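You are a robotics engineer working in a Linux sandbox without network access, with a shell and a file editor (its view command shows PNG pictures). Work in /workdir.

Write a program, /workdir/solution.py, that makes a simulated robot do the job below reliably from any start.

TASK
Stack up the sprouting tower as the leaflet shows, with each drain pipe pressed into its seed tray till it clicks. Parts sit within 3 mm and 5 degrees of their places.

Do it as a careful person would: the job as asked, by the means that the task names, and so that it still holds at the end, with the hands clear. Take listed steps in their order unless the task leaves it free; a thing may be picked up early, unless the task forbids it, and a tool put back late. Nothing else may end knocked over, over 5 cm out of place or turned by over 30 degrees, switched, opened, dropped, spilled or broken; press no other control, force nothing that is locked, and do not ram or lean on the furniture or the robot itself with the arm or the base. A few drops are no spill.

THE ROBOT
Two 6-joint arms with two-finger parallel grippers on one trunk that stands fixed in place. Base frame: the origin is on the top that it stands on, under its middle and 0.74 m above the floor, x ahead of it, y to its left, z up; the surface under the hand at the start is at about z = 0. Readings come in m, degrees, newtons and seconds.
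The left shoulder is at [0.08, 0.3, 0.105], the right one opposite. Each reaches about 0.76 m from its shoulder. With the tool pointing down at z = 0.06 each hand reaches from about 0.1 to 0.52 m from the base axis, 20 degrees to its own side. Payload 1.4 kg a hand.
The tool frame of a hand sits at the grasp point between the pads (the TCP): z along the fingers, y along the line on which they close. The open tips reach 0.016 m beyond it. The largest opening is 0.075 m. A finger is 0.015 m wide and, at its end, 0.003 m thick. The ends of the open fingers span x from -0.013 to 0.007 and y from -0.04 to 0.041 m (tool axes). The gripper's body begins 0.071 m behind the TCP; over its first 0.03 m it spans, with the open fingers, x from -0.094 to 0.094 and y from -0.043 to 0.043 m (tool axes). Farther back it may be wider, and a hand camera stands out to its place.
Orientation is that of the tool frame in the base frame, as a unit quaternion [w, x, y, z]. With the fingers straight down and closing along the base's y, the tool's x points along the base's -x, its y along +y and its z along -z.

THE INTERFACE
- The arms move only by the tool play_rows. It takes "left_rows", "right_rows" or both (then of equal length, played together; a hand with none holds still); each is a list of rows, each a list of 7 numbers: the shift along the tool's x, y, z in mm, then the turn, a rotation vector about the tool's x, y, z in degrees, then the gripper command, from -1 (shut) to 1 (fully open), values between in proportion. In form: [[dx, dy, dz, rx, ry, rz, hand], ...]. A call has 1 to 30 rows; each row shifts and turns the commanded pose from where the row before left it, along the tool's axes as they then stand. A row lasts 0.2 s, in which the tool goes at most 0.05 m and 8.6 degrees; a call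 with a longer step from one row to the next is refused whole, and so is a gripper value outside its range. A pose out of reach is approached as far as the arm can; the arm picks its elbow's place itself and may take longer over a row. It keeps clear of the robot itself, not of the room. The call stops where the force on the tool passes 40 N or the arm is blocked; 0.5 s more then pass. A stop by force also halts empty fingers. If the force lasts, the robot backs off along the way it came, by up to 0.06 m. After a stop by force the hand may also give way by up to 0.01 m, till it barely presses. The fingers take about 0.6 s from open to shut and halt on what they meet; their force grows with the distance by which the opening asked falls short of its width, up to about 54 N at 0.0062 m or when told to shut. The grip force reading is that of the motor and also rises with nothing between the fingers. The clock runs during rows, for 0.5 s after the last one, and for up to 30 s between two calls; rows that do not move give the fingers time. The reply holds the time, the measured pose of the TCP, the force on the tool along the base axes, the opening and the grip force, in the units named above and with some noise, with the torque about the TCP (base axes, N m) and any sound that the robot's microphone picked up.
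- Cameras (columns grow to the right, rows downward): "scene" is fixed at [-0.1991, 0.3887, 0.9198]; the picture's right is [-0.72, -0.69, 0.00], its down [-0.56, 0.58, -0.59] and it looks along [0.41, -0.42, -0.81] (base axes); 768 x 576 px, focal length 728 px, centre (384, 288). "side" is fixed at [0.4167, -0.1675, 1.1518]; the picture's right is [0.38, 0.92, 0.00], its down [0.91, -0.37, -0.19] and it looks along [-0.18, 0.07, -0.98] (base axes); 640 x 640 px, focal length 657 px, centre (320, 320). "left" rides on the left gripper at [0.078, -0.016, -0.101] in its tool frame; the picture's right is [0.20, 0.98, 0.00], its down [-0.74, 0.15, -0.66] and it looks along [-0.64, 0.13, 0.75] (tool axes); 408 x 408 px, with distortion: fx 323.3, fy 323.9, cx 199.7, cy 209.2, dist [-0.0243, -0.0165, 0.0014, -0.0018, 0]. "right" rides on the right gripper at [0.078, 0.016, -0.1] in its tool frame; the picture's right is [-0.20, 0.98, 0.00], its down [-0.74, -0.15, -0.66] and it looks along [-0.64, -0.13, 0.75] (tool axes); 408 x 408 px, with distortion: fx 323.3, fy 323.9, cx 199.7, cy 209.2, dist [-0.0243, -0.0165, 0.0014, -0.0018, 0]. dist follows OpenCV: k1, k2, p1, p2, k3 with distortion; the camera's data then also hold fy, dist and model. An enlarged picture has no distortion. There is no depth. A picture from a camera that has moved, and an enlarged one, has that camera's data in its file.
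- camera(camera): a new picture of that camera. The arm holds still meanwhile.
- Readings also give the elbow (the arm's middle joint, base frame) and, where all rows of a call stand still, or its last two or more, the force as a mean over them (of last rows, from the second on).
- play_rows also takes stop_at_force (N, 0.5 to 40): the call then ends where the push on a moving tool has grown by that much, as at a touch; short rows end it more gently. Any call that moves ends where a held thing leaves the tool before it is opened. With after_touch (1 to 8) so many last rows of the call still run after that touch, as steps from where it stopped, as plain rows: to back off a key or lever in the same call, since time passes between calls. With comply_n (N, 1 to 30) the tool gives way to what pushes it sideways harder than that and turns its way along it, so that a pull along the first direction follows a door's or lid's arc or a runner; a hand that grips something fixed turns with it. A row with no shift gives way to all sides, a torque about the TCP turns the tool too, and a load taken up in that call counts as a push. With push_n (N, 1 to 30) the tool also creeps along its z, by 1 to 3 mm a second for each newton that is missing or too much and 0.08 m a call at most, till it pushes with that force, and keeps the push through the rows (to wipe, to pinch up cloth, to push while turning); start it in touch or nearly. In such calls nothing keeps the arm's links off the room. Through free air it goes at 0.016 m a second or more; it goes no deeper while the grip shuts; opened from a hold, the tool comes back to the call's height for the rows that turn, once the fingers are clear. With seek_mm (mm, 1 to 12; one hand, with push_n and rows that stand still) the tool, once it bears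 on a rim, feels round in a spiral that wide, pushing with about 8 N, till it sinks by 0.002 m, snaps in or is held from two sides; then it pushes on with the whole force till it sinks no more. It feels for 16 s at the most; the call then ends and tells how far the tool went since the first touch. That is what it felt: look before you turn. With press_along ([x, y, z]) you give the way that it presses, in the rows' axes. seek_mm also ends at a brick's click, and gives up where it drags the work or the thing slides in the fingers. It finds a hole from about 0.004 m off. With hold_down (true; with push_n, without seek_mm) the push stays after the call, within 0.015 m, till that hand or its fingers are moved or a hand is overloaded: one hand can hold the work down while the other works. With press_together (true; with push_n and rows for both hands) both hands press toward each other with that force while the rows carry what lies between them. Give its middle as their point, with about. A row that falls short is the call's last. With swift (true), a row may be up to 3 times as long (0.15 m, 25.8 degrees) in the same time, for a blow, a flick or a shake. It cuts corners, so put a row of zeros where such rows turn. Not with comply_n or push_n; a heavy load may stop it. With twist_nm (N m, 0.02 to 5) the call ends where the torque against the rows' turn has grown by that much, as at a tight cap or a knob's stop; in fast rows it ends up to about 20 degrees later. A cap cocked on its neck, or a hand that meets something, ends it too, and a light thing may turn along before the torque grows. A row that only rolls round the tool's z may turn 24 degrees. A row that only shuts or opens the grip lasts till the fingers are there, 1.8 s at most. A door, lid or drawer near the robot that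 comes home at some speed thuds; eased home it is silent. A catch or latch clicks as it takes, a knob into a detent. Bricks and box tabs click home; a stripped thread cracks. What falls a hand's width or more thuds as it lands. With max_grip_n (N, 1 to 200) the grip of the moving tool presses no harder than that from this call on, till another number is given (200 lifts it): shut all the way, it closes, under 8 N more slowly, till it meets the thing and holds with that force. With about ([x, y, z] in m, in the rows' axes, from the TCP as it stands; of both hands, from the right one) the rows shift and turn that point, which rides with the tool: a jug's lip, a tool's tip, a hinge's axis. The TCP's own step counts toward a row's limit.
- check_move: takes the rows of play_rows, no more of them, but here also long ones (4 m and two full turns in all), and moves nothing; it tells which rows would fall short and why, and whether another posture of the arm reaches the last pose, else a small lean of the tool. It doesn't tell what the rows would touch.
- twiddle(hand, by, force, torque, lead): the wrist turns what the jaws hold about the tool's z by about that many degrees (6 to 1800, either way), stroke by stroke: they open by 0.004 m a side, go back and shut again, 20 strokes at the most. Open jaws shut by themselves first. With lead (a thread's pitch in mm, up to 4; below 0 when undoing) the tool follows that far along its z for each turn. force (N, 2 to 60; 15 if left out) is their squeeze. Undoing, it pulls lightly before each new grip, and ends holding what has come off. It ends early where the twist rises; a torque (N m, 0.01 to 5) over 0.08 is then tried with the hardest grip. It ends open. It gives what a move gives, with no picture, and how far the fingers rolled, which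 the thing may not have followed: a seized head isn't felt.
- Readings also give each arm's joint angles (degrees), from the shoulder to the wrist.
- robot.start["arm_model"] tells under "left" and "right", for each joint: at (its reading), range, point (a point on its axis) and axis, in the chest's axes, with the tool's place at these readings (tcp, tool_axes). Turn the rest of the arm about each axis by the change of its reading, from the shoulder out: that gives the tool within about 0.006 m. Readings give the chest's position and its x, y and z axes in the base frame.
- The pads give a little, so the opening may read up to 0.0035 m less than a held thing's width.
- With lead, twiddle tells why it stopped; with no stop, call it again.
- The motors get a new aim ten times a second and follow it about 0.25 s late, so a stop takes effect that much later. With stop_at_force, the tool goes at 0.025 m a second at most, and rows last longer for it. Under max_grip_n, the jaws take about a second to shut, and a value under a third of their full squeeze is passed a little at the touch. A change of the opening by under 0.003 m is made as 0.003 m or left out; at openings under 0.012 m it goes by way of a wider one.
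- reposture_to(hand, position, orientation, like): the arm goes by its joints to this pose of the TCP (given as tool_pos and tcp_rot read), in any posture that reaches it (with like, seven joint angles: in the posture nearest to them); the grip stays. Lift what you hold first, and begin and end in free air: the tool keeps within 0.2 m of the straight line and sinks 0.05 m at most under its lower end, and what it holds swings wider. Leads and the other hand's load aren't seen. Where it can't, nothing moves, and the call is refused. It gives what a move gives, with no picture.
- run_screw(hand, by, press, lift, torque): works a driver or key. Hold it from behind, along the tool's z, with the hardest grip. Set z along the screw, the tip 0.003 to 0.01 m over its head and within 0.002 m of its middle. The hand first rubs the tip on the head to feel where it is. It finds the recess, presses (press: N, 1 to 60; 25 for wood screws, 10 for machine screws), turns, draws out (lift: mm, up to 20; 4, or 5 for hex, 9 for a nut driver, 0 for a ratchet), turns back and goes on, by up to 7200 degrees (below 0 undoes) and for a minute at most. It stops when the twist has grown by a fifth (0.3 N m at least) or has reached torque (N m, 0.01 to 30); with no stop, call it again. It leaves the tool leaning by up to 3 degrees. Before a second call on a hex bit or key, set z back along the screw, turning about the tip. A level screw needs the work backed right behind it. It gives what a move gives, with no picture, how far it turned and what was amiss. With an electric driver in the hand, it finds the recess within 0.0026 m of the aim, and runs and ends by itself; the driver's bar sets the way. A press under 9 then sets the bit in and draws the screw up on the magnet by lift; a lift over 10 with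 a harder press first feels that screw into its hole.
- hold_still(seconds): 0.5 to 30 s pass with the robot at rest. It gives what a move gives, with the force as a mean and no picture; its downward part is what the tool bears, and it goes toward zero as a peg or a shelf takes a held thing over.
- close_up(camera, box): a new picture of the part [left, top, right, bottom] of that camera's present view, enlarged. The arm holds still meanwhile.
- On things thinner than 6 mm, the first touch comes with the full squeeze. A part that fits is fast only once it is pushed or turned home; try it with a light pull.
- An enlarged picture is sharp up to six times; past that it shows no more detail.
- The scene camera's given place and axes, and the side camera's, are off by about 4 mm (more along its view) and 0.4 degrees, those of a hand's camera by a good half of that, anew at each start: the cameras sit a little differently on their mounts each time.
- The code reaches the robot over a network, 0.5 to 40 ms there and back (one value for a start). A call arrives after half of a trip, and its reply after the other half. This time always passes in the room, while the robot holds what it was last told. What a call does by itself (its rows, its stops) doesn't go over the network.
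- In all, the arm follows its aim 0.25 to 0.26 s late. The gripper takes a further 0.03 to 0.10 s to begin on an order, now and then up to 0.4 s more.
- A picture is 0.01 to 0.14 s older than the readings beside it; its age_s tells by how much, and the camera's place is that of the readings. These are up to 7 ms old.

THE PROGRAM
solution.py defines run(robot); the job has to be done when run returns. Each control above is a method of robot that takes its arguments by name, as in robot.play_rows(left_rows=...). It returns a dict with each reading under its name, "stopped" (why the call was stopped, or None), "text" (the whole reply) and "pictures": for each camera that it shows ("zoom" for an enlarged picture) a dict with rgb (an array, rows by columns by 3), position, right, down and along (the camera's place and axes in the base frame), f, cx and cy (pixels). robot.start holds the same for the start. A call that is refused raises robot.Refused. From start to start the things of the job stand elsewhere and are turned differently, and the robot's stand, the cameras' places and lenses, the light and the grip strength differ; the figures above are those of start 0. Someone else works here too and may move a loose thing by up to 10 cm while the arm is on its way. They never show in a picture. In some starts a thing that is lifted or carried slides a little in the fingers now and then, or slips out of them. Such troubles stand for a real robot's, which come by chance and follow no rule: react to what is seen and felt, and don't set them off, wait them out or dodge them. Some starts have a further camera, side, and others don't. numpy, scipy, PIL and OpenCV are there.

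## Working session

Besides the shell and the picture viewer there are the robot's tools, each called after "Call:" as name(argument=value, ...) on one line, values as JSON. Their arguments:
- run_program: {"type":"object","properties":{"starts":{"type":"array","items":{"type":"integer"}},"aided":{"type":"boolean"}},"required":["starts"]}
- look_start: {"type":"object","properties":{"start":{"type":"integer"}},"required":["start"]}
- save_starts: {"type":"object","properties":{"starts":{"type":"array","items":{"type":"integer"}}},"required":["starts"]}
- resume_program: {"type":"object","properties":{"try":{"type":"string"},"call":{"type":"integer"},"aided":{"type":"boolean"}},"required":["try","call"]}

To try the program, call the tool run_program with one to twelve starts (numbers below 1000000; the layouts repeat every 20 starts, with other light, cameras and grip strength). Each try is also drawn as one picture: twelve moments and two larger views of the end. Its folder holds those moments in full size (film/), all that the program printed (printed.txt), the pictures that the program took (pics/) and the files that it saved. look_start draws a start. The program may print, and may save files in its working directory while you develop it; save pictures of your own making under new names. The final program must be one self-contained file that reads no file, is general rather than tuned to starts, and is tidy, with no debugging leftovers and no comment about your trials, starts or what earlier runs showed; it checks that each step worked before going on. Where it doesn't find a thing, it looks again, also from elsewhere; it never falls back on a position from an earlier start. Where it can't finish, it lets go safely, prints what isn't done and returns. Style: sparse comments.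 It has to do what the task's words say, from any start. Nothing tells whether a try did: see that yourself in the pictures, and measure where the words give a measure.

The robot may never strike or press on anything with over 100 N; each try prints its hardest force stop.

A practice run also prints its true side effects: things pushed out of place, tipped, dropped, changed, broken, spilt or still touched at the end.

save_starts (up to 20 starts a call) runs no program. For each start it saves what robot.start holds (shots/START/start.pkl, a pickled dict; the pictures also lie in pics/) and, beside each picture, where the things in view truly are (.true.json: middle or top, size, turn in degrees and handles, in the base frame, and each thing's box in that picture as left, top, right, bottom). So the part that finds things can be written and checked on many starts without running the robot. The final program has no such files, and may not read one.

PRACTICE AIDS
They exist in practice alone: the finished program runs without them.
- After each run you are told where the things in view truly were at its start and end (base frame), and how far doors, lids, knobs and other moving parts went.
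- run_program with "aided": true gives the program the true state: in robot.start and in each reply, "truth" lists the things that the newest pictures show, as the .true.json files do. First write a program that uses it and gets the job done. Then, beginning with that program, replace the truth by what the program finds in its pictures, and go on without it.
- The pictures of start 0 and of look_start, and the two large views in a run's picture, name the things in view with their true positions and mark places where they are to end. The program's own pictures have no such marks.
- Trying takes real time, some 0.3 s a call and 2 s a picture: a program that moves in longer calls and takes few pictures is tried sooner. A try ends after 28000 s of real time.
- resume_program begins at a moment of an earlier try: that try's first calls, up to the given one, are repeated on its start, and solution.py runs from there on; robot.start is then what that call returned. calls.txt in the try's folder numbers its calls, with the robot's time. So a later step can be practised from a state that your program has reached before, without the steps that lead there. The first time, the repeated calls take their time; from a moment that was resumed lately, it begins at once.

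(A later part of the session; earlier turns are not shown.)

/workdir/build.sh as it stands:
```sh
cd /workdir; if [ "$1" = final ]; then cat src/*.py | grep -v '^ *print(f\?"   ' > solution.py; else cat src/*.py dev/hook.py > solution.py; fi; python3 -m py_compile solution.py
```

```bash
cd /workdir; sed -n 281,600p src/h_job.py
```

```text
        return cost, T

    def picking(self, arm, part, hold, extra=(), least=3.0):
        """The cost and the tool pose of taking a part; there may be extra things in the way."""
        body = part.moved(translation(arm.offset))
        things, supports = self.surroundings(arm, [part])
        things += [b.moved(translation(arm.offset)) for b in extra]
        lifts = (0.012 if part.middle[2] > 0.05 else min(0.02, 1.3 * part.extent), 0.035, 0.05)
        return best_pose(arm.side, hold.body, body, way_out(body), lifts, hold.opening, Obstacles(things), Obstacles(supports),
                         least=least, eye=arm.mount[:3, 3] if part.shape.small else None)

    def ways(self, shape):
        """For each arm and hold, what it costs to get a part that is taken so on to its seat."""
        direct = {(arm, hold): self.placing(arm, hold.body, hold.opening)[0] + LEFT_HANDICAP.get(shape, 3) * (arm is self.left)
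                  for arm in self.arms for hold in HOLDS[shape] if hold.use == "place"}
        costs = {}
        for arm in self.arms:
            passed_on = 3 + min(cost + h.cost for (a, h), cost in direct.items() if a is not arm)
            for hold in HOLDS[shape]:
                onward = passed_on if hold.use == "pass" else direct.get((arm, hold), DETOUR)
                costs[arm, hold] = hold.cost + min(onward, DETOUR)
        return costs

    def easiest(self, part, costs, limit=np.inf, extra=()):
        """The cost, arm and hold of the best way to take a part; no arm if there is none under the limit."""
        best = (limit, None, None)
        for (arm, hold), cost in sorted(costs.items(), key=lambda c: c[1]):
            cost += sum(1 + 1 * (a is arm) + 2 * (a is arm and h is hold) for p, a, h in self.tried if Room.overlap(p, part))
            if cost < best[0]:
                best = min(best, (cost + self.picking(arm, part, hold, extra)[0], arm, hold), key=lambda b: b[0])
        return best

    def astray(self):
        return [b for b in self.room.loose if offset_in(self.base(), b)[0] < BASIN.radius]

    def hemmed_in(self, part):
        """Would a small part be hard to get at once the tower has grown?"""
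        near = part.shape.small and offset_in(self.base(), part)[0] < 0.2 and sum(Room.overlap(t[0], part) for t in self.tried) < 3
        return near and self.easiest(part, self.ways(part.shape), DETOUR, [seated(TRAY, self.base())])[1] is None

    def in_the_way(self, shape):
        """A part that must be moved away before this step, and the arm and hold for that."""
        astray = self.astray()
        for part in self.room.loose:
            if part.shape is not shape and (part in astray if astray else shape is TRAY and self.hemmed_in(part)):
                _, arm, hold = self.easiest(part, {(arm, hold): hold.cost for arm in self.arms for hold in HOLDS[part.shape]})
                if arm is not None:
                    return part, arm, hold

    def choose(self, shape):
        """The part, arm and hold for this step. Parts that would be harder to get later go first."""
        costs, options = self.ways(shape), []
        parts = [b for b in self.astray() if b.shape is shape] or self.room.parts(shape)
        for part in parts:
            cost, arm, hold = self.easiest(part, costs)
            if shape is TRAY:
                cost -= 15 * np.linalg.norm(part.origin - arm_base("right"))
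            else:
                cost += 40 * min(offset_in(self.base(), part)[0], 0.2)
            options.append((cost, part, arm, hold))
        cost, *choice = min(options, key=lambda o: o[0], default=(np.inf,))
        if cost == np.inf:
            for part in parts or [b for b in self.room.loose if (b.shape.colour, b.shape.small) == (shape.colour, shape.small)]:
                self.examine(part)
            raise Setback(f"no way to get at a {shape.name}")
        return choice

    # ---- taking

    def sight(self, arm, expected, others, hiders=()):
        """A first look at a part that should be near where it is expected."""
        shape = expected.shape
        if not shape.small:
            view = arm.look(hull(expected, 0.025), hiders)
            seen = refind(expected, view, others)
            if seen.score < 0.55:
                view = arm.look(hull(expected, 0.05), hiders)
                seen = max(seen, refind(expected.moved(slide(view, [expected])), view, others), key=lambda b: b.score)
            return seen if seen.score > 0.45 and seen.support > 15 else None
        view = arm.look(hull(expected, 0.03), hiders)
        large = [b for b in others if not b.shape.small]
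        spots = colour_spots(view, shape, open_mask(view, view.hiders + large, expected.middle[2]), [], expected.middle[2])
        spots.sort(key=lambda p: np.linalg.norm(p - expected.middle))
        for spot, reach in [(p, 0.014) for p in spots[:1]] + [(expected.middle, 1)] + [(p, 0.03) for p in spots[:2]]:
            if np.linalg.norm(spot - expected.middle) < reach:
                close = arm.look(hull(body_at(shape, spot, UP, shape.middle[2]), 0.011), hiders)
                guesses = [fit(expected.moved(translation(spot - expected.middle)), [close], 0.005, 6, around) for around in (large, others)]
                guesses.append(identify(close, shape, spot, large, 0.006))
                seen = likeliest(max((track(b, [close], 0.001, 2, around) for b in guesses), key=lambda b: b.score) for around in (large, others))
                if seen.score > (0.53 if shape is BELL else 0.58) and seen.seen > 80:
                    return seen

    def close_in(self, arm, seen, T, hold, way, others, hiders=()):
        """Go in to the tool pose T at a part, correcting by sight on the way, and shut the fingers."""
        small = seen.shape.small
        size = {PIPE: 0.0007, BELL: 0.001}.get(seen.shape, 0.0015)
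        outside, tip = 0.02 if small else 0.024, np.array([0, 0, 0.012])
        for lift in (outside + 0.012, outside, 0, 0, 0):
            goal = shifted(T, way * lift)
            goal = within_reach(arm.side, goal, 1.0) if lift > outside else goal
            if goal is None:
                continue
            arm.exit = way * (0.07 - lift)
            tolerance = leeway(size, way * size * (2.5 if lift else 0.8), T[:3, 1] * (0.0007 if lift else 0.002))
            if np.linalg.norm(goal[:3, 3] - arm.T[:3, 3]) > 0.004:
                arm.glide(goal, 0.008 if lift else 0.004, lift > 0)
            if lift <= outside:
                arm.settle(goal, tip, tolerance, 1.8)
            now = track(seen, [arm.look(hull(seen, 0.006), hiders)], 0.003 if lift else 0.0015, 3 if lift else 2, others)
            if not lift and now.seen < 40:
                now = seen
            if now.score < 0.4 or np.linalg.norm(now.middle - seen.middle) > (0.012 if lift else 0.005 if small else 0.008):
                raise Setback(f"the {seen.shape.name} is not where it was")
            T, seen = carrying(seen, now) @ T, now
            miss = np.linalg.norm(gauge(tolerance) @ arm.error(T, tip)[:3])
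            if not lift and miss < 1.6:
                break
        else:
            if miss > 3:
                raise Setback(f"the fingers did not get round the {seen.shape.name}")
        before = arm.T
        arm.set_opening(0)
        least = 0.005 if hold.use == "shift" else max(hold.width - 0.0042, 0.001)
        if not least < arm.opening < hold.width + (0.003 if small else 0.004):
            arm.set_opening(hold.opening)
            raise Setback(f"the fingers missed the {seen.shape.name}")
        arm.hold, arm.held, arm.goes = hold, squared(seen.moved(inv(before)), hold), 0

    def check_load(self, arm, view=None, others=(), good=0.6):
        """See how the held part lies in the fingers now; it can only have slid or swung between them."""
        body, R = arm.held.moved(arm.T), arm.T[:3, :3]
        view = view or arm.look(hull(body, 0.012))

        def within(start, shift, tilt):
            return track(start, [view], R * [shift, 0.0006, shift], R * [1.0, tilt, 1.0], others)

        seen = within(body, 0.001, 2)
        if seen.score < good:
            wider = max((within(within(body, s, t), 0.001, 2) for s, t in ((0.003, 7), (0.006, 16))), key=lambda b: b.score)
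            seen = wider if wider.score > seen.score + 0.05 else seen
        if seen.score < 0.4:
            raise Setback(f"the {body.shape.name} can't be seen in the fingers")
        arm.held = seen.moved(inv(arm.T))
        return seen

    def anchor(self, arm, seen):
        """Map the things close to a small part by the same camera, for the room between them counts."""
        room = self.room
        sockets = sorted((b for b in room.sockets if not Room.overlap(b, seen.moved(translation(-arm.offset)))),
                         key=lambda b: np.linalg.norm(b.middle + arm.offset - seen.middle))
        for thing in room.tower[:1] + sockets[:1] + room.loose:
            body = thing.moved(translation(arm.offset))
            if body.distance(seen.middle[None])[0] > 0.028:
                continue
            others = [b.moved(translation(arm.offset)) for b in room.tower + room.loose if b is not thing] + [seen]
            view, spread = arm.look(hull(body, 0.012)), (-0.007, 0, 0.007) if thing.shape is SOCKET else (0,)
            now = likeliest(track(body.moved(translation([x, y, 0])), [view], leeway(0.0008, np.eye(3)[:, :2] * 0.003), 1.5, others)
                            for x in spread for y in spread)
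            now = track(now, [view], 0.001, 1, others)
            shift = (now.middle - body.middle) * [1, 1, 0]
            if now.score < (0.42 if thing.shape is SOCKET else 0.5) or now.support < 15:
                continue
            if thing.shape is BASIN:
                arm.offset = arm.offset + shift
            elif thing.shape is SOCKET:
                room.sockets = [b.moved(translation(shift)) for b in room.sockets]
            else:
                room.loose[room.loose.index(thing)] = thing.moved(translation(shift))

    def fetch(self, part, arm, hold):
        shape, room = part.shape, self.room
        self.tried.append((part, arm, hold))
        self.park(self.other(arm))
        arm.set_opening(max(hold.opening, 0.04))
        self.hover(arm, self.picking(arm, part, hold)[1], way_out(part), 0.045, 0.09)
        room.register(arm, room.view(arm, []), part.middle)
        room.loose.remove(part)
        others = [b.moved(translation(arm.offset)) for b in room.loose + room.tower]
        seen = self.sight(arm, part.moved(translation(arm.offset)), others)
        if seen is None:
            raise Setback(f"the {shape.name} has gone from its place")
        arm.offset[2] = np.clip(seen.middle[2] - part.middle[2], -0.012, 0.012)
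        found = seen.moved(translation(-arm.offset))
        twin = next((b for b in room.parts(shape) if Room.overlap(b, found, 0.005)), None)
        if twin and np.linalg.norm(twin.middle - found.middle) < np.linalg.norm(part.middle - found.middle):
            room.loose[room.loose.index(twin)], part = part, twin
        if np.linalg.norm(found.middle - part.middle) < 0.015 and angle(found.axis, part.axis) < 20:
            arm.offset = seen.middle - part.middle
        if shape.small:
            self.anchor(arm, seen)
        found = seen.moved(translation(-arm.offset))
        room.loose.append(found)
        T = self.picking(arm, found, hold, least=1.5)[1]
        if T is None:
            raise Setback(f"the {shape.name} lies otherwise than thought")
        if np.linalg.norm(rotvec(T[:3, :3] @ arm.T[:3, :3].T)) > 25:
            self.hover(arm, T, way_out(found), 0.045, 0.09)
            seen = self.sight(arm, seen, others) or seen
            T = carrying(found.moved(translation(arm.offset)), seen) @ T
        arm.set_opening(hold.opening)
        others = [b.moved(translation(arm.offset)) for b in room.loose + room.tower if b is not found]
        self.close_in(arm, seen, T, hold, way_out(seen), others)
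        room.loose.remove(found)
        self.withdraw(arm, way_out(seen) * 0.07)
        self.check_load(arm)
        return arm

    def meeting(self, giver, taker):
        """Poses in mid air at which the taker can get the part from the giver."""
        shape, rng, options = giver.held.shape, self.rng, []
        holds = [(h.cost + self.placing(taker, h.body, h.opening)[0], h) for h in HOLDS[shape] if h.use == "place"]
        holds = [h for h in sorted(holds, key=lambda h: h[0])[:6] if h[0] < np.inf]
        around = [Obstacles(self.surroundings(arm)[0] + [CLUTTER]) for arm in (giver, taker)]
        toward, nothing = bearing(arm_base(taker.side) - arm_base(giver.side)), Obstacles([])
        for n in range(400):
            if len(options) > 12 or options and n > 120:
                break
            point = rng.uniform([0.2, -0.06, 0.11], [0.4, 0.14, 0.22])
            rise = math.radians(rng.uniform(0, 80))
            axis = heading(toward + rng.uniform(-70, 70)) * math.cos(rise) + UP * math.sin(rise)
            body = body_at(shape, point, axis)
            giving, G = best_pose(giver.side, giver.held, body, UP, (0.005,), OPEN / 2, around[0], nothing, 20)
            if G is None:
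                continue
            q = inverse(giver.side, G)[0]
            if around[0].clearance(arm_points(giver.side, q, OPEN / 2), 0.02) < 0.02:
                continue
            partner = Obstacles(arm_solids(giver.side, q, giver.opening, 0.001))
            for cost, hold in holds:
                taking, T = best_pose(taker.side, hold.body, body, axis, (0.05, 0.02), hold.opening, partner, nothing, 15)
                if T is not None and around[1].clearance(arm_points(taker.side, inverse(taker.side, T)[0], hold.opening), 0.02) >= 0.02:
                    upward = (T @ taker.mount)[2, 2]
                    options.append((cost + giving + taking + 2 * max(upward + 0.3, 0), q, hold, inv(G) @ T))
        return min(options, key=lambda o: o[0])[1:] if options else None

    def hand_over(self, giver):
        """Pass the part on if there is a way; gives the arm that has it then."""
        taker, planned = self.other(giver), giver.held
        meeting = self.meeting(giver, taker)
        if meeting is None:
            return giver
        q, hold, relative = meeting
        self.park(taker)
        self.travel(giver, q)
        giver.relax()
        body = self.check_load(giver)
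        T = carrying(planned.moved(giver.T), body) @ giver.T @ relative
        taker.set_opening(0.045)
        self.hover(taker, T, body.axis, 0.055, 0.08)
        for seen in scan(taker.look(hull(body, 0.03)), body, 0.04)[:3]:
            hiders = hand_solids(carrying(body, seen) @ giver.T, giver.opening, 0.001)
            view = taker.look(hull(seen, 0.008), hiders)
            seen = track(ranged(seen, view, (0, -0.06, 0.06, -0.12, 0.12), 0.002, 4), [view], 0.001, 2)
            if seen.score > 0.55:
                break
        else:
            raise Setback(f"the {body.shape.name} can't be seen in the other hand")
        taker.set_opening(hold.opening)
        self.close_in(taker, seen, carrying(body, seen) @ T, hold, seen.axis, [], hiders)
        giver.hold = giver.held = None
        giver.set_opening(body.shape.radius * 2 + 0.018)
        self.withdraw(taker, seen.axis * 0.06)
        self.check_load(taker)
        return taker

    # ---- putting

    def posts(self, spotter, busy):
        """Postures, the best first, from which the free arm's camera has a clear view of the top of the tower."""
        base, options = self.base().moved(translation(spotter.offset)), []
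        target = base.at(base.shape.high + 0.01)
        rims = np.array([target + heading(a) * 0.06 + UP * z for a in range(0, 360, 20) for z in (0.05 - target[2], -0.012, 0.045)])
        obstacles = Obstacles(self.obstacles(spotter).solids + busy)
        lens, sight = spotter.mount[:3, 3] - WRIST_IN_TOOL, spotter.mount[:3, :3] @ unit([0, 1.2 * target[2] - 0.31, 1.0])
        for azimuth, radius, z, roll in self.rng.uniform([-140, 0.12, 0.08, -80], [140, 0.7, 0.3, 80], (6000, 4)):
            eye = wrist = arm_base(spotter.side) + heading(azimuth) * radius ** 2 + UP * (target[2] + z)
            if not 0.2 < np.linalg.norm(target - wrist) < 0.44:
                continue
            for _ in range(3):
                rise = 90 - angle(eye - target, UP)
                R = rot(target - eye, roll) @ tool_axes(bearing(target - eye), 65 - rise)
                R = turn_onto(R @ sight, target - eye) @ R
                eye = wrist + R @ lens
            S, distance = pose(R, wrist - R @ WRIST_IN_TOOL), np.linalg.norm(target - eye)
            q, margin = inverse(spotter.side, S)
            if margin > 4 and abs(q[4]) < 75 and 12 < rise < 52 and distance > 0.19:
                balls = arm_points(spotter.side, q, OPEN)
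                room = min(own_clearance(spotter.side, q, balls) + 0.01, obstacles.clearance(balls, 0.04))
                if room > 0.024:
                    view = View(spotter.camera.lens, S @ spotter.mount)
                    hidden = np.min([s.first_hit(view.eye, rims) for s in busy + hand_solids(S, OPEN)], 0) < 1
                    hidden |= ~view.inside(view.project(rims), 8)
                    options.append((4 * hidden.mean() + 3 * distance + ((rise - 30) / 22) ** 2 + (q[4] / 150) ** 2 - 20 * room, q))
                    if len(options) > 50:
                        break
        return [q for _, q in sorted(options, key=lambda o: o[0])]

    def post(self, spotter, arm, T):
        spotter.set_opening(OPEN)
        for q in self.posts(spotter, self.solids(arm)[:-1] + arm_solids(arm.side, inverse(arm.side, T)[0], arm.opening))[:4]:
            if self.try_travel(spotter, q):
                return spotter.relax()
        raise Setback("no place from which to watch the tower")

    def watch(self, spotter, arm, seen, base):
        """A picture from the side of the part over the tower, which shows how the two arms' readings differ."""
        hiders = [s.moved(carrying(arm.held.moved(arm.T), seen)) for s in arm_solids(arm.side, arm.q, arm.opening, 0.002)]
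        view = spotter.look(np.vstack([hull(base, 0.004), hull(seen, 0.008)]), hiders)
        seen = ranged(fit(seen, [view], 0.003, 2, [base]), view, (0, -0.013, 0.013), 0.001, 1, [base])
        if seen.score < 0.45:
            raise Setback(f"the {seen.shape.name} can't be seen over the tower")
        self.between_arms = carrying(arm.held.moved(arm.T), seen)
        return seen, view

    def find_tower(self, spotter, arm, base):
        """See the tower from the side: gives its top tier, and that tier moved a little toward the basin's axis."""
        room = self.room
        seen = self.check_load(arm).moved(carrying(self.base().moved(translation(arm.offset)), base))
        view = spotter.look(np.vstack([hull(base, 0.04), hull(seen, 0.04)]))
        turn = slide(view, room.outline(base) + [seen])
```

```bash
cd /workdir; sed -n 601,870p src/h_job.py
```

```text
        outline = room.outline(base.moved(turn))
        seen = refind(seen.moved(turn), view, outline[:1])
        base = refind(base.moved(turn), view, lambda b: [seen] + self.tower_at(b), outline[0].shape)
        seen, view = self.watch(spotter, arm, seen, base)
        views, ray = [view], base.middle - view.eye
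        if base.shape is TRAY:
            views.append(spotter.look(np.vstack([hull(b, 0.004) for b in room.tiers(base)[1:]]), view.hiders))
        tiers, support = max((fit_stack(room.tiers(base.moved(translation(ray * s))), views, lambda b: [seen] + room.contents(b))
                              for s in (0, -0.02, 0.02)), key=lambda r: r[1])
        if support < 30:
            raise Setback("the tower is not where it was")
        base = tiers[0]
        inward = tiers[-1].middle - base.at((tiers[-1].middle - base.origin) @ base.axis) - glare(base, view.eye)
        print("   stack", round(support), np.round(inward * 1e3, 1))
        depth = unit(ray - base.axis * (ray @ base.axis))
        inward -= 0.3 * depth * (inward @ depth)  # along the line of sight it is less sure
        return base, base.moved(translation(glare(base, view.eye) + unit(inward) * min(np.linalg.norm(inward), 0.0013)))

    def sight_seat(self, arm, base, first):
        """See the held part and the tray that takes it; gives that tray and the body to centre on."""
        shape, body = arm.held.shape, arm.held.moved(arm.T)
        views = [arm.look()]
        if first:
            outline = self.room.outline(base)
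            base = base.moved(slide(views[0], outline, [body]))
            base = refind(base, views[0], lambda b: [body] + self.tower_at(b), outline[0].shape)
        if shape.small:
            views.append(arm.look(np.vstack([hull(body, 0.006), hull(body_at(HUB, base.at(FLOOR), base.axis), 0.004)])))
        body = self.check_load(arm, views[-1], [base] + self.tower_at(base), 0.6 if first else HALF_HIDDEN)
        for used, shift, tilt in ((views[:1], 0.002, 1.5), (views, 0.0012, 1)):
            base = track(base, used, shift, tilt, lambda b: [body] + self.tower_at(b))
        if base.score < 0.45 or base.support < 10:
            raise Setback("the tower is not where it was")
        if shape is BELL:
            hub = body_at(HUB, base.at(FLOOR), base.axis)
            hub = track(hub, views[1:], leeway(0.0004, base.T[:3, :2] * 0.0012), 0.3, [base, body] + self.tower_at(base)[:1])
            if hub.score > 0.45:
                return base, body_at(TRAY, hub.at(HUB.high), base.axis, FLOOR + HUB.high)
        return base, base if shape.small else base.moved(translation(glare(base, views[0].eye)))

    def place(self, arm, T):
        shape, hold, spotter = arm.held.shape, arm.hold, self.other(arm)
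        stacked, self.unaccounted = shape in (TRAY, LID), True
        base = target = self.base().moved(translation(arm.offset))
        height, entry, release = seat_of(shape, base)
        level = release + 0.4 * max(entry - 0.01, 0)
        top = entry + 0.003 + 3.7 * shape.radius * (entry + 0.005 - level)
        clear, size = base.shape.high - height - release, 0.0006 if shape.small else 0.0007
        self.park(spotter)
        self.hover(arm, T, base.axis, clear + 0.025, clear + 0.05)
        if stacked:
            self.post(spotter, arm, T)
            offset = spotter.offset if spotter.tower_offset is None else spotter.tower_offset
            watched, mark = self.find_tower(spotter, arm, self.base().moved(translation(offset)))
            base = target = mark.moved(inv(self.between_arms))
        else:
            base, target = self.sight_seat(arm, base, True)
        if np.linalg.norm(base.origin - self.base().origin - arm.offset) > (0.04 if arm.tower_offset is None else 0.022):
            raise Setback("the tower is not where it was")
        arm.tower_offset = base.origin - self.base().origin
        arm.offset = arm.tower_offset.copy()
        arm.exit = base.axis * (clear + 0.035 + 0.015 * stacked)
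        tolerance = leeway(size, base.axis * 0.0012)

        def look(sunk=False):
            nonlocal base, target
            if stacked and sunk:
                self.check_load(arm, good=HALF_HIDDEN)
            elif stacked:
                seen, view = self.watch(spotter, arm, self.check_load(arm, good=HALF_HIDDEN).moved(self.between_arms), watched)
                if track(watched, [view], 0.001, 0.3, [seen] + self.tower_at(watched)).score < 0.25:
                    raise Setback("the tower is not where it was")
                base = target = mark.moved(inv(self.between_arms))
            else:
                base, target = self.sight_seat(arm, base, False)
            aside, above, _ = offset_in(target, arm.held.moved(arm.T))
            print(f"   look {aside * 1e3:.1f} {(above - height) * 1e3:.1f} {_:.1f}")
            return aside, above - height

        def over_seat(gap):
            upright = carrying(arm.held.moved(T), body_at(shape, target.at(height + level), target.axis)) @ T
            return swung(arm.side, upright, arm.held.origin, target.axis * (gap - level))

        def centre():
            arm.glide(over_seat(top), 0.004)
            for n in range(6):
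                aside, above = look()
                askew = np.linalg.norm(arm.error(over_seat(top), arm.held.origin)[3:])
                if n == 5 or aside < 1.4 * size and abs(above - top) < 0.002 and askew < 1.7:
                    return aside < 0.002
                arm.settle(over_seat(top), arm.held.origin, tolerance, 1.0)

        def lower(gap):
            for n in range(3):
                if not arm.creep(target.at(height + gap), -target.axis, arm.held.origin, tolerance, 1.0):
                    return False
                aside, above = look(gap < entry)
                if above > gap + 0.003 or n == 2 or aside < (0.0013 if shape is BELL else 1.4 * size):
                    return above <= gap + 0.003 and aside < 0.003

        arm.glide(within_reach(arm.side, over_seat(top + 0.009), 1.0), 0.008)
        look()
        self.link.clicked, stages = False, np.linspace(top, release, 2 + int((top - release) / 0.015))[1:]
        for _ in range(3):
            centred, home = centre(), base
            if centred and all(lower(gap) for gap in stages):
                break
        else:
            raise Setback(f"the {shape.name} did not go down to its seat")
        if shape is PIPE and not self.press(arm, -base.axis) and look()[1] > 0.0007:
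            raise Setback("the pipe did not click home")
        middle = home if shape is PIPE else base
        aside, above, _ = offset_in(middle, arm.held.moved(arm.T))
        if shape.small and aside > (0.0012 if shape is BELL else size):
            arm.creep(middle.at(above), -base.axis, arm.held.origin, tolerance, 1.0)
        arm.hold = arm.held = None
        arm.set_opening(hold.opening)
        self.withdraw(arm, arm.exit)
        if stacked:
            self.inspect(spotter, shape, watched, self.solids(arm, 0.008))
        else:
            self.inspect(arm, shape, base, [])

    def inspect(self, eye, shape, base, hiders):
        """Enter the part that was let go into the tower if it sits as it should, else among the loose ones."""
        height = seat_of(shape, base)[0]
        views = [eye.look(np.vstack([hull(base, 0.006), hull(seated(shape, base), 0.006)]), hiders)]
        for shift, tilt in [(leeway(0.0002, views[0].T[:3, :2] * 0.001), 0.15)] if hiders else [(0.004, 2), (0.001, 1)]:
            base = track(base, views, shift, tilt, lambda b: [seated(shape, b)] + self.tower_at(b))
        if shape.small:
            views.append(eye.look(hull(seated(shape, base), 0.01)))
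        others = [base] + self.tower_at(base)
        seen = track(seated(shape, base), views, 0.001, 2, others)
        if seen.score < 0.55:
            seen = likeliest([seen, track(track(seen, views, 0.004, 6, others), views, 0.001, 2, others)])
        aside, above, lean = offset_in(base, seen)
        print(f"   inspect {shape.name} {seen.score:.2f} {aside * 1e3:.1f} {(above - height) * 1e3:.1f} {lean:.1f}")
        if seen.score > 0.45 and aside < 0.004 and abs(above - height) < 0.0025 and lean < (4 if shape.small else 2.8):
            self.room.tower.append(seated(shape, self.base()))
            self.unaccounted = False
            return
        if seen.score > 0.45:
            self.room.loose.append(seen.moved(carrying(base, self.base())))
        raise Setback(f"the {shape.name} does not sit right")

    def press(self, arm, way):
        """Push straight along the way, harder and harder, by aiming each soft joint past where it stands."""
        start, point = arm.q, apply(arm.T, arm.held.origin)
        for force in range(4, 37, 4):
            if not self.link.clicked:
                torque = jacobian(arm.side, arm.q, point)[:3].T @ way * force * 180 / math.pi
                lead = np.degrees(torque / STIFFNESS) + arm.slip().mean(0) + STICTION * [0, 1, 0, 0, 0, 0]
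                arm.play([forward(arm.side, start + lead)[0]] * 3)
                print("   press", force, np.round((apply(arm.T, arm.held.origin) - point) * 1e3, 1), self.link.clicked)
        arm.relax()
        return self.link.clicked

    def resting_place(self, arm):
        """A free spot from which the held part will be easy to take, in whichever way it can rest there."""
        shape, rng, options = arm.held.shape, self.rng, []
        things, supports = map(Obstacles, self.surroundings(arm))
        costs = self.ways(shape) if self.room.tower else {}
        taller = [seated(TRAY, self.base())] if costs and shape.small else []
        axes, gap = resting_axes(shape)[2:] + [UP] * 12 + [-UP] * 4 * shape.small, 0.003
        for _ in range(3000):
            gap += 1e-5 * (not options)  # the fingers may reach lower than the part
            point, axis = rng.uniform([0.14, -0.55, 0.0], [0.46, 0.33, 0.0]), rng.choice(axes)
            foot = np.array([[*(point + heading(a) * (shape.radius + 0.012) + arm.offset + UP * 0.009), 0] for a in range(0, 360, 30)])
            heights = [supports.clearance(foot[k:k + 1], 1) for k in range(len(foot))]
            room = things.clearance(np.vstack([foot, foot.mean(0)]), 0.04)
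            if np.ptp(heights) > 0.001 or room < (0.025 if shape.small else 0.008):
                continue
            body = self.room.grounded(body_at(shape, point + UP * (0.005 + shape.middle[2]), axis, shape.middle[2]), point + UP)
            above = body.moved(translation(arm.offset + UP * gap))
            cost, T = best_pose(arm.side, arm.held, above, UP, (0.016, 0.05), arm.hold.opening, things, supports)
            if T is not None:
                onward = self.easiest(body, costs, DETOUR, taller)[0]
                spare = things.clearance(arm_points(arm.side, inverse(arm.side, T)[0], arm.hold.opening), 0.025)
                cost += 8 * ((abs(axis[2]) > 0.9) == (shape is PIPE)) + 20 * np.linalg.norm(point - [0.28, -0.05, 0.0])
                options.append((cost - 50 * room - 600 * spare + 2 * onward, onward < DETOUR and spare > 0.015, T, body))
                if sum(o[1] for o in options) > 11 or len(options) > 80:
                    break
        if not options:
            raise Setback(f"no place to put the {shape.name} down")
        return min(options, key=lambda o: o[0])[2:]

    def set_down(self, arm):
        T, body = self.resting_place(arm)
        opening = arm.hold.opening
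        self.park(self.other(arm))
        self.hover(arm, T, UP, 0.04, 0.085)
        arm.exit = UP * 0.07
        arm.glide(shifted(T, UP * 0.008), 0.008)
        arm.glide(shifted(T, -UP * 0.008), 0.003, False)
        arm.hold = arm.held = None
        arm.set_opening(opening)
        self.room.loose.append(body)
        self.withdraw(arm, arm.exit)

    # ---- the steps

    def laden(self):
        return next((arm for arm in self.arms if arm.held), None)

    def back_off(self):
        for arm in self.arms:
            if arm.held is not None and arm.opening < (0.001 if arm.held.shape is TRAY else 0.004):
                arm.hold, arm.held, self.unaccounted = None, None, True
            if arm.exit is not None:
                self.withdraw(arm, arm.exit)

    def persist(self, step, attempts):
        """Try a step till it says that it is done."""
        for _ in range(attempts):
            try:
                self.back_off()
                if step():
                    return True
            except Exception as trouble:
                print(f"{type(trouble).__name__}: {trouble}")
        return False

    def advance(self, shape):
        """One go at adding a part of this kind to the tower."""
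        arm = self.laden()
        if arm or not self.room.tower:
            self.survey([BASIN], lambda: self.room.tower)
        if not arm:
            if self.unaccounted and self.search_tower(shape):
                return True
            if shape is TRAY and len(self.tried) < 4:  # a part that is not on the map might get hemmed in
                self.survey(COUNT, lambda: not self.room.missing(), 1)
            self.survey([shape], lambda: self.room.parts(shape))
            arm = self.fetch(*(self.in_the_way(shape) or self.choose(shape)))
        arm.goes += 1
        wanted = arm.held.shape is shape and arm.goes <= 3
        if wanted and arm.hold.use == "pass":
            arm = self.hand_over(arm)
        relay = shape in LEFT_HANDICAP and arm is self.left and arm.goes == 1 and len(self.tried) < 4
        if wanted and arm.hold.use == "place" and not relay:
            arm.offset = arm.offset if arm.tower_offset is None else arm.tower_offset.copy()
            T = self.placing(arm, arm.held, arm.hold.opening, 1.2)[1]
            if T is not None:
                self.place(arm, T)
                return True
        self.set_down(arm)

    def add(self, shape):
        self.tried = []
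        return self.persist(lambda: self.advance(shape), 16)

    def leave(self):
        if self.laden():
            self.set_down(self.laden())
        for arm in self.arms:
            self.park(arm)
        return True


def run(robot):
    job = Job(robot)
    job.persist(job.prepare, 3)
    for n, shape in enumerate(STEPS):
        if not job.add(shape):
            print("Not done: " + ", ".join(s.name for s in STEPS[n:]))
            break
    job.persist(job.leave, 4)
```

```bash
cd /workdir; sh build.sh final; grep -n "print(" solution.py; wc -l solution.py; python3 -m pyflakes solution.py 2>&1 | head; cp solution.py dev/final_v1.py; mkdir -p dev/src_v1; cp src/*.py dev/src_v1/; cat dev/fin.py; ls runs | tail -5
```

```text
2326:                print(f"{type(trouble).__name__}: {trouble}")
2371:            print("Not done: " + ", ".join(s.name for s in STEPS[n:]))
2373 solution.py
python3.13: No module named pyflakes
import sys,re,glob,numpy as np,collections
st=collections.defaultdict(list)
for d in sorted(sum((glob.glob(f'/workdir/runs/{a}*') for a in sys.argv[1:]),[])):
    last={}
    for l in open(d+'/events.txt'):
        if 'TRUE' in l:
            for m in re.finditer(r'(\w+)\((-?\d+),(-?\d+),(\d+)/(\d+)',l):
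                z=int(m[4]);seat={'tray':62,'pipe':59,'mesh':59,'bell':64,'lid':174}.get(m[1])
                if seat and (z-seat)%40==0 and abs(int(m[2]))<9 and abs(int(m[3]))<9: last[m[1],z]=(int(m[2]),int(m[3]))
    print(d[-11:],' '.join(f'{k[0][0]}{k[1]}{v}'.replace(' ','') for k,v in last.items() if np.hypot(*v)>2.1))
    for k,v in last.items(): st[k].append(v)
for k in sorted(st): v=np.array(st[k]);print(k,len(v),v.mean(0).round(1),v.std(0).round(1),np.hypot(*v.T).max().round(1))
027_start149
027_start150
027_start155
027_start162
027_start182
```

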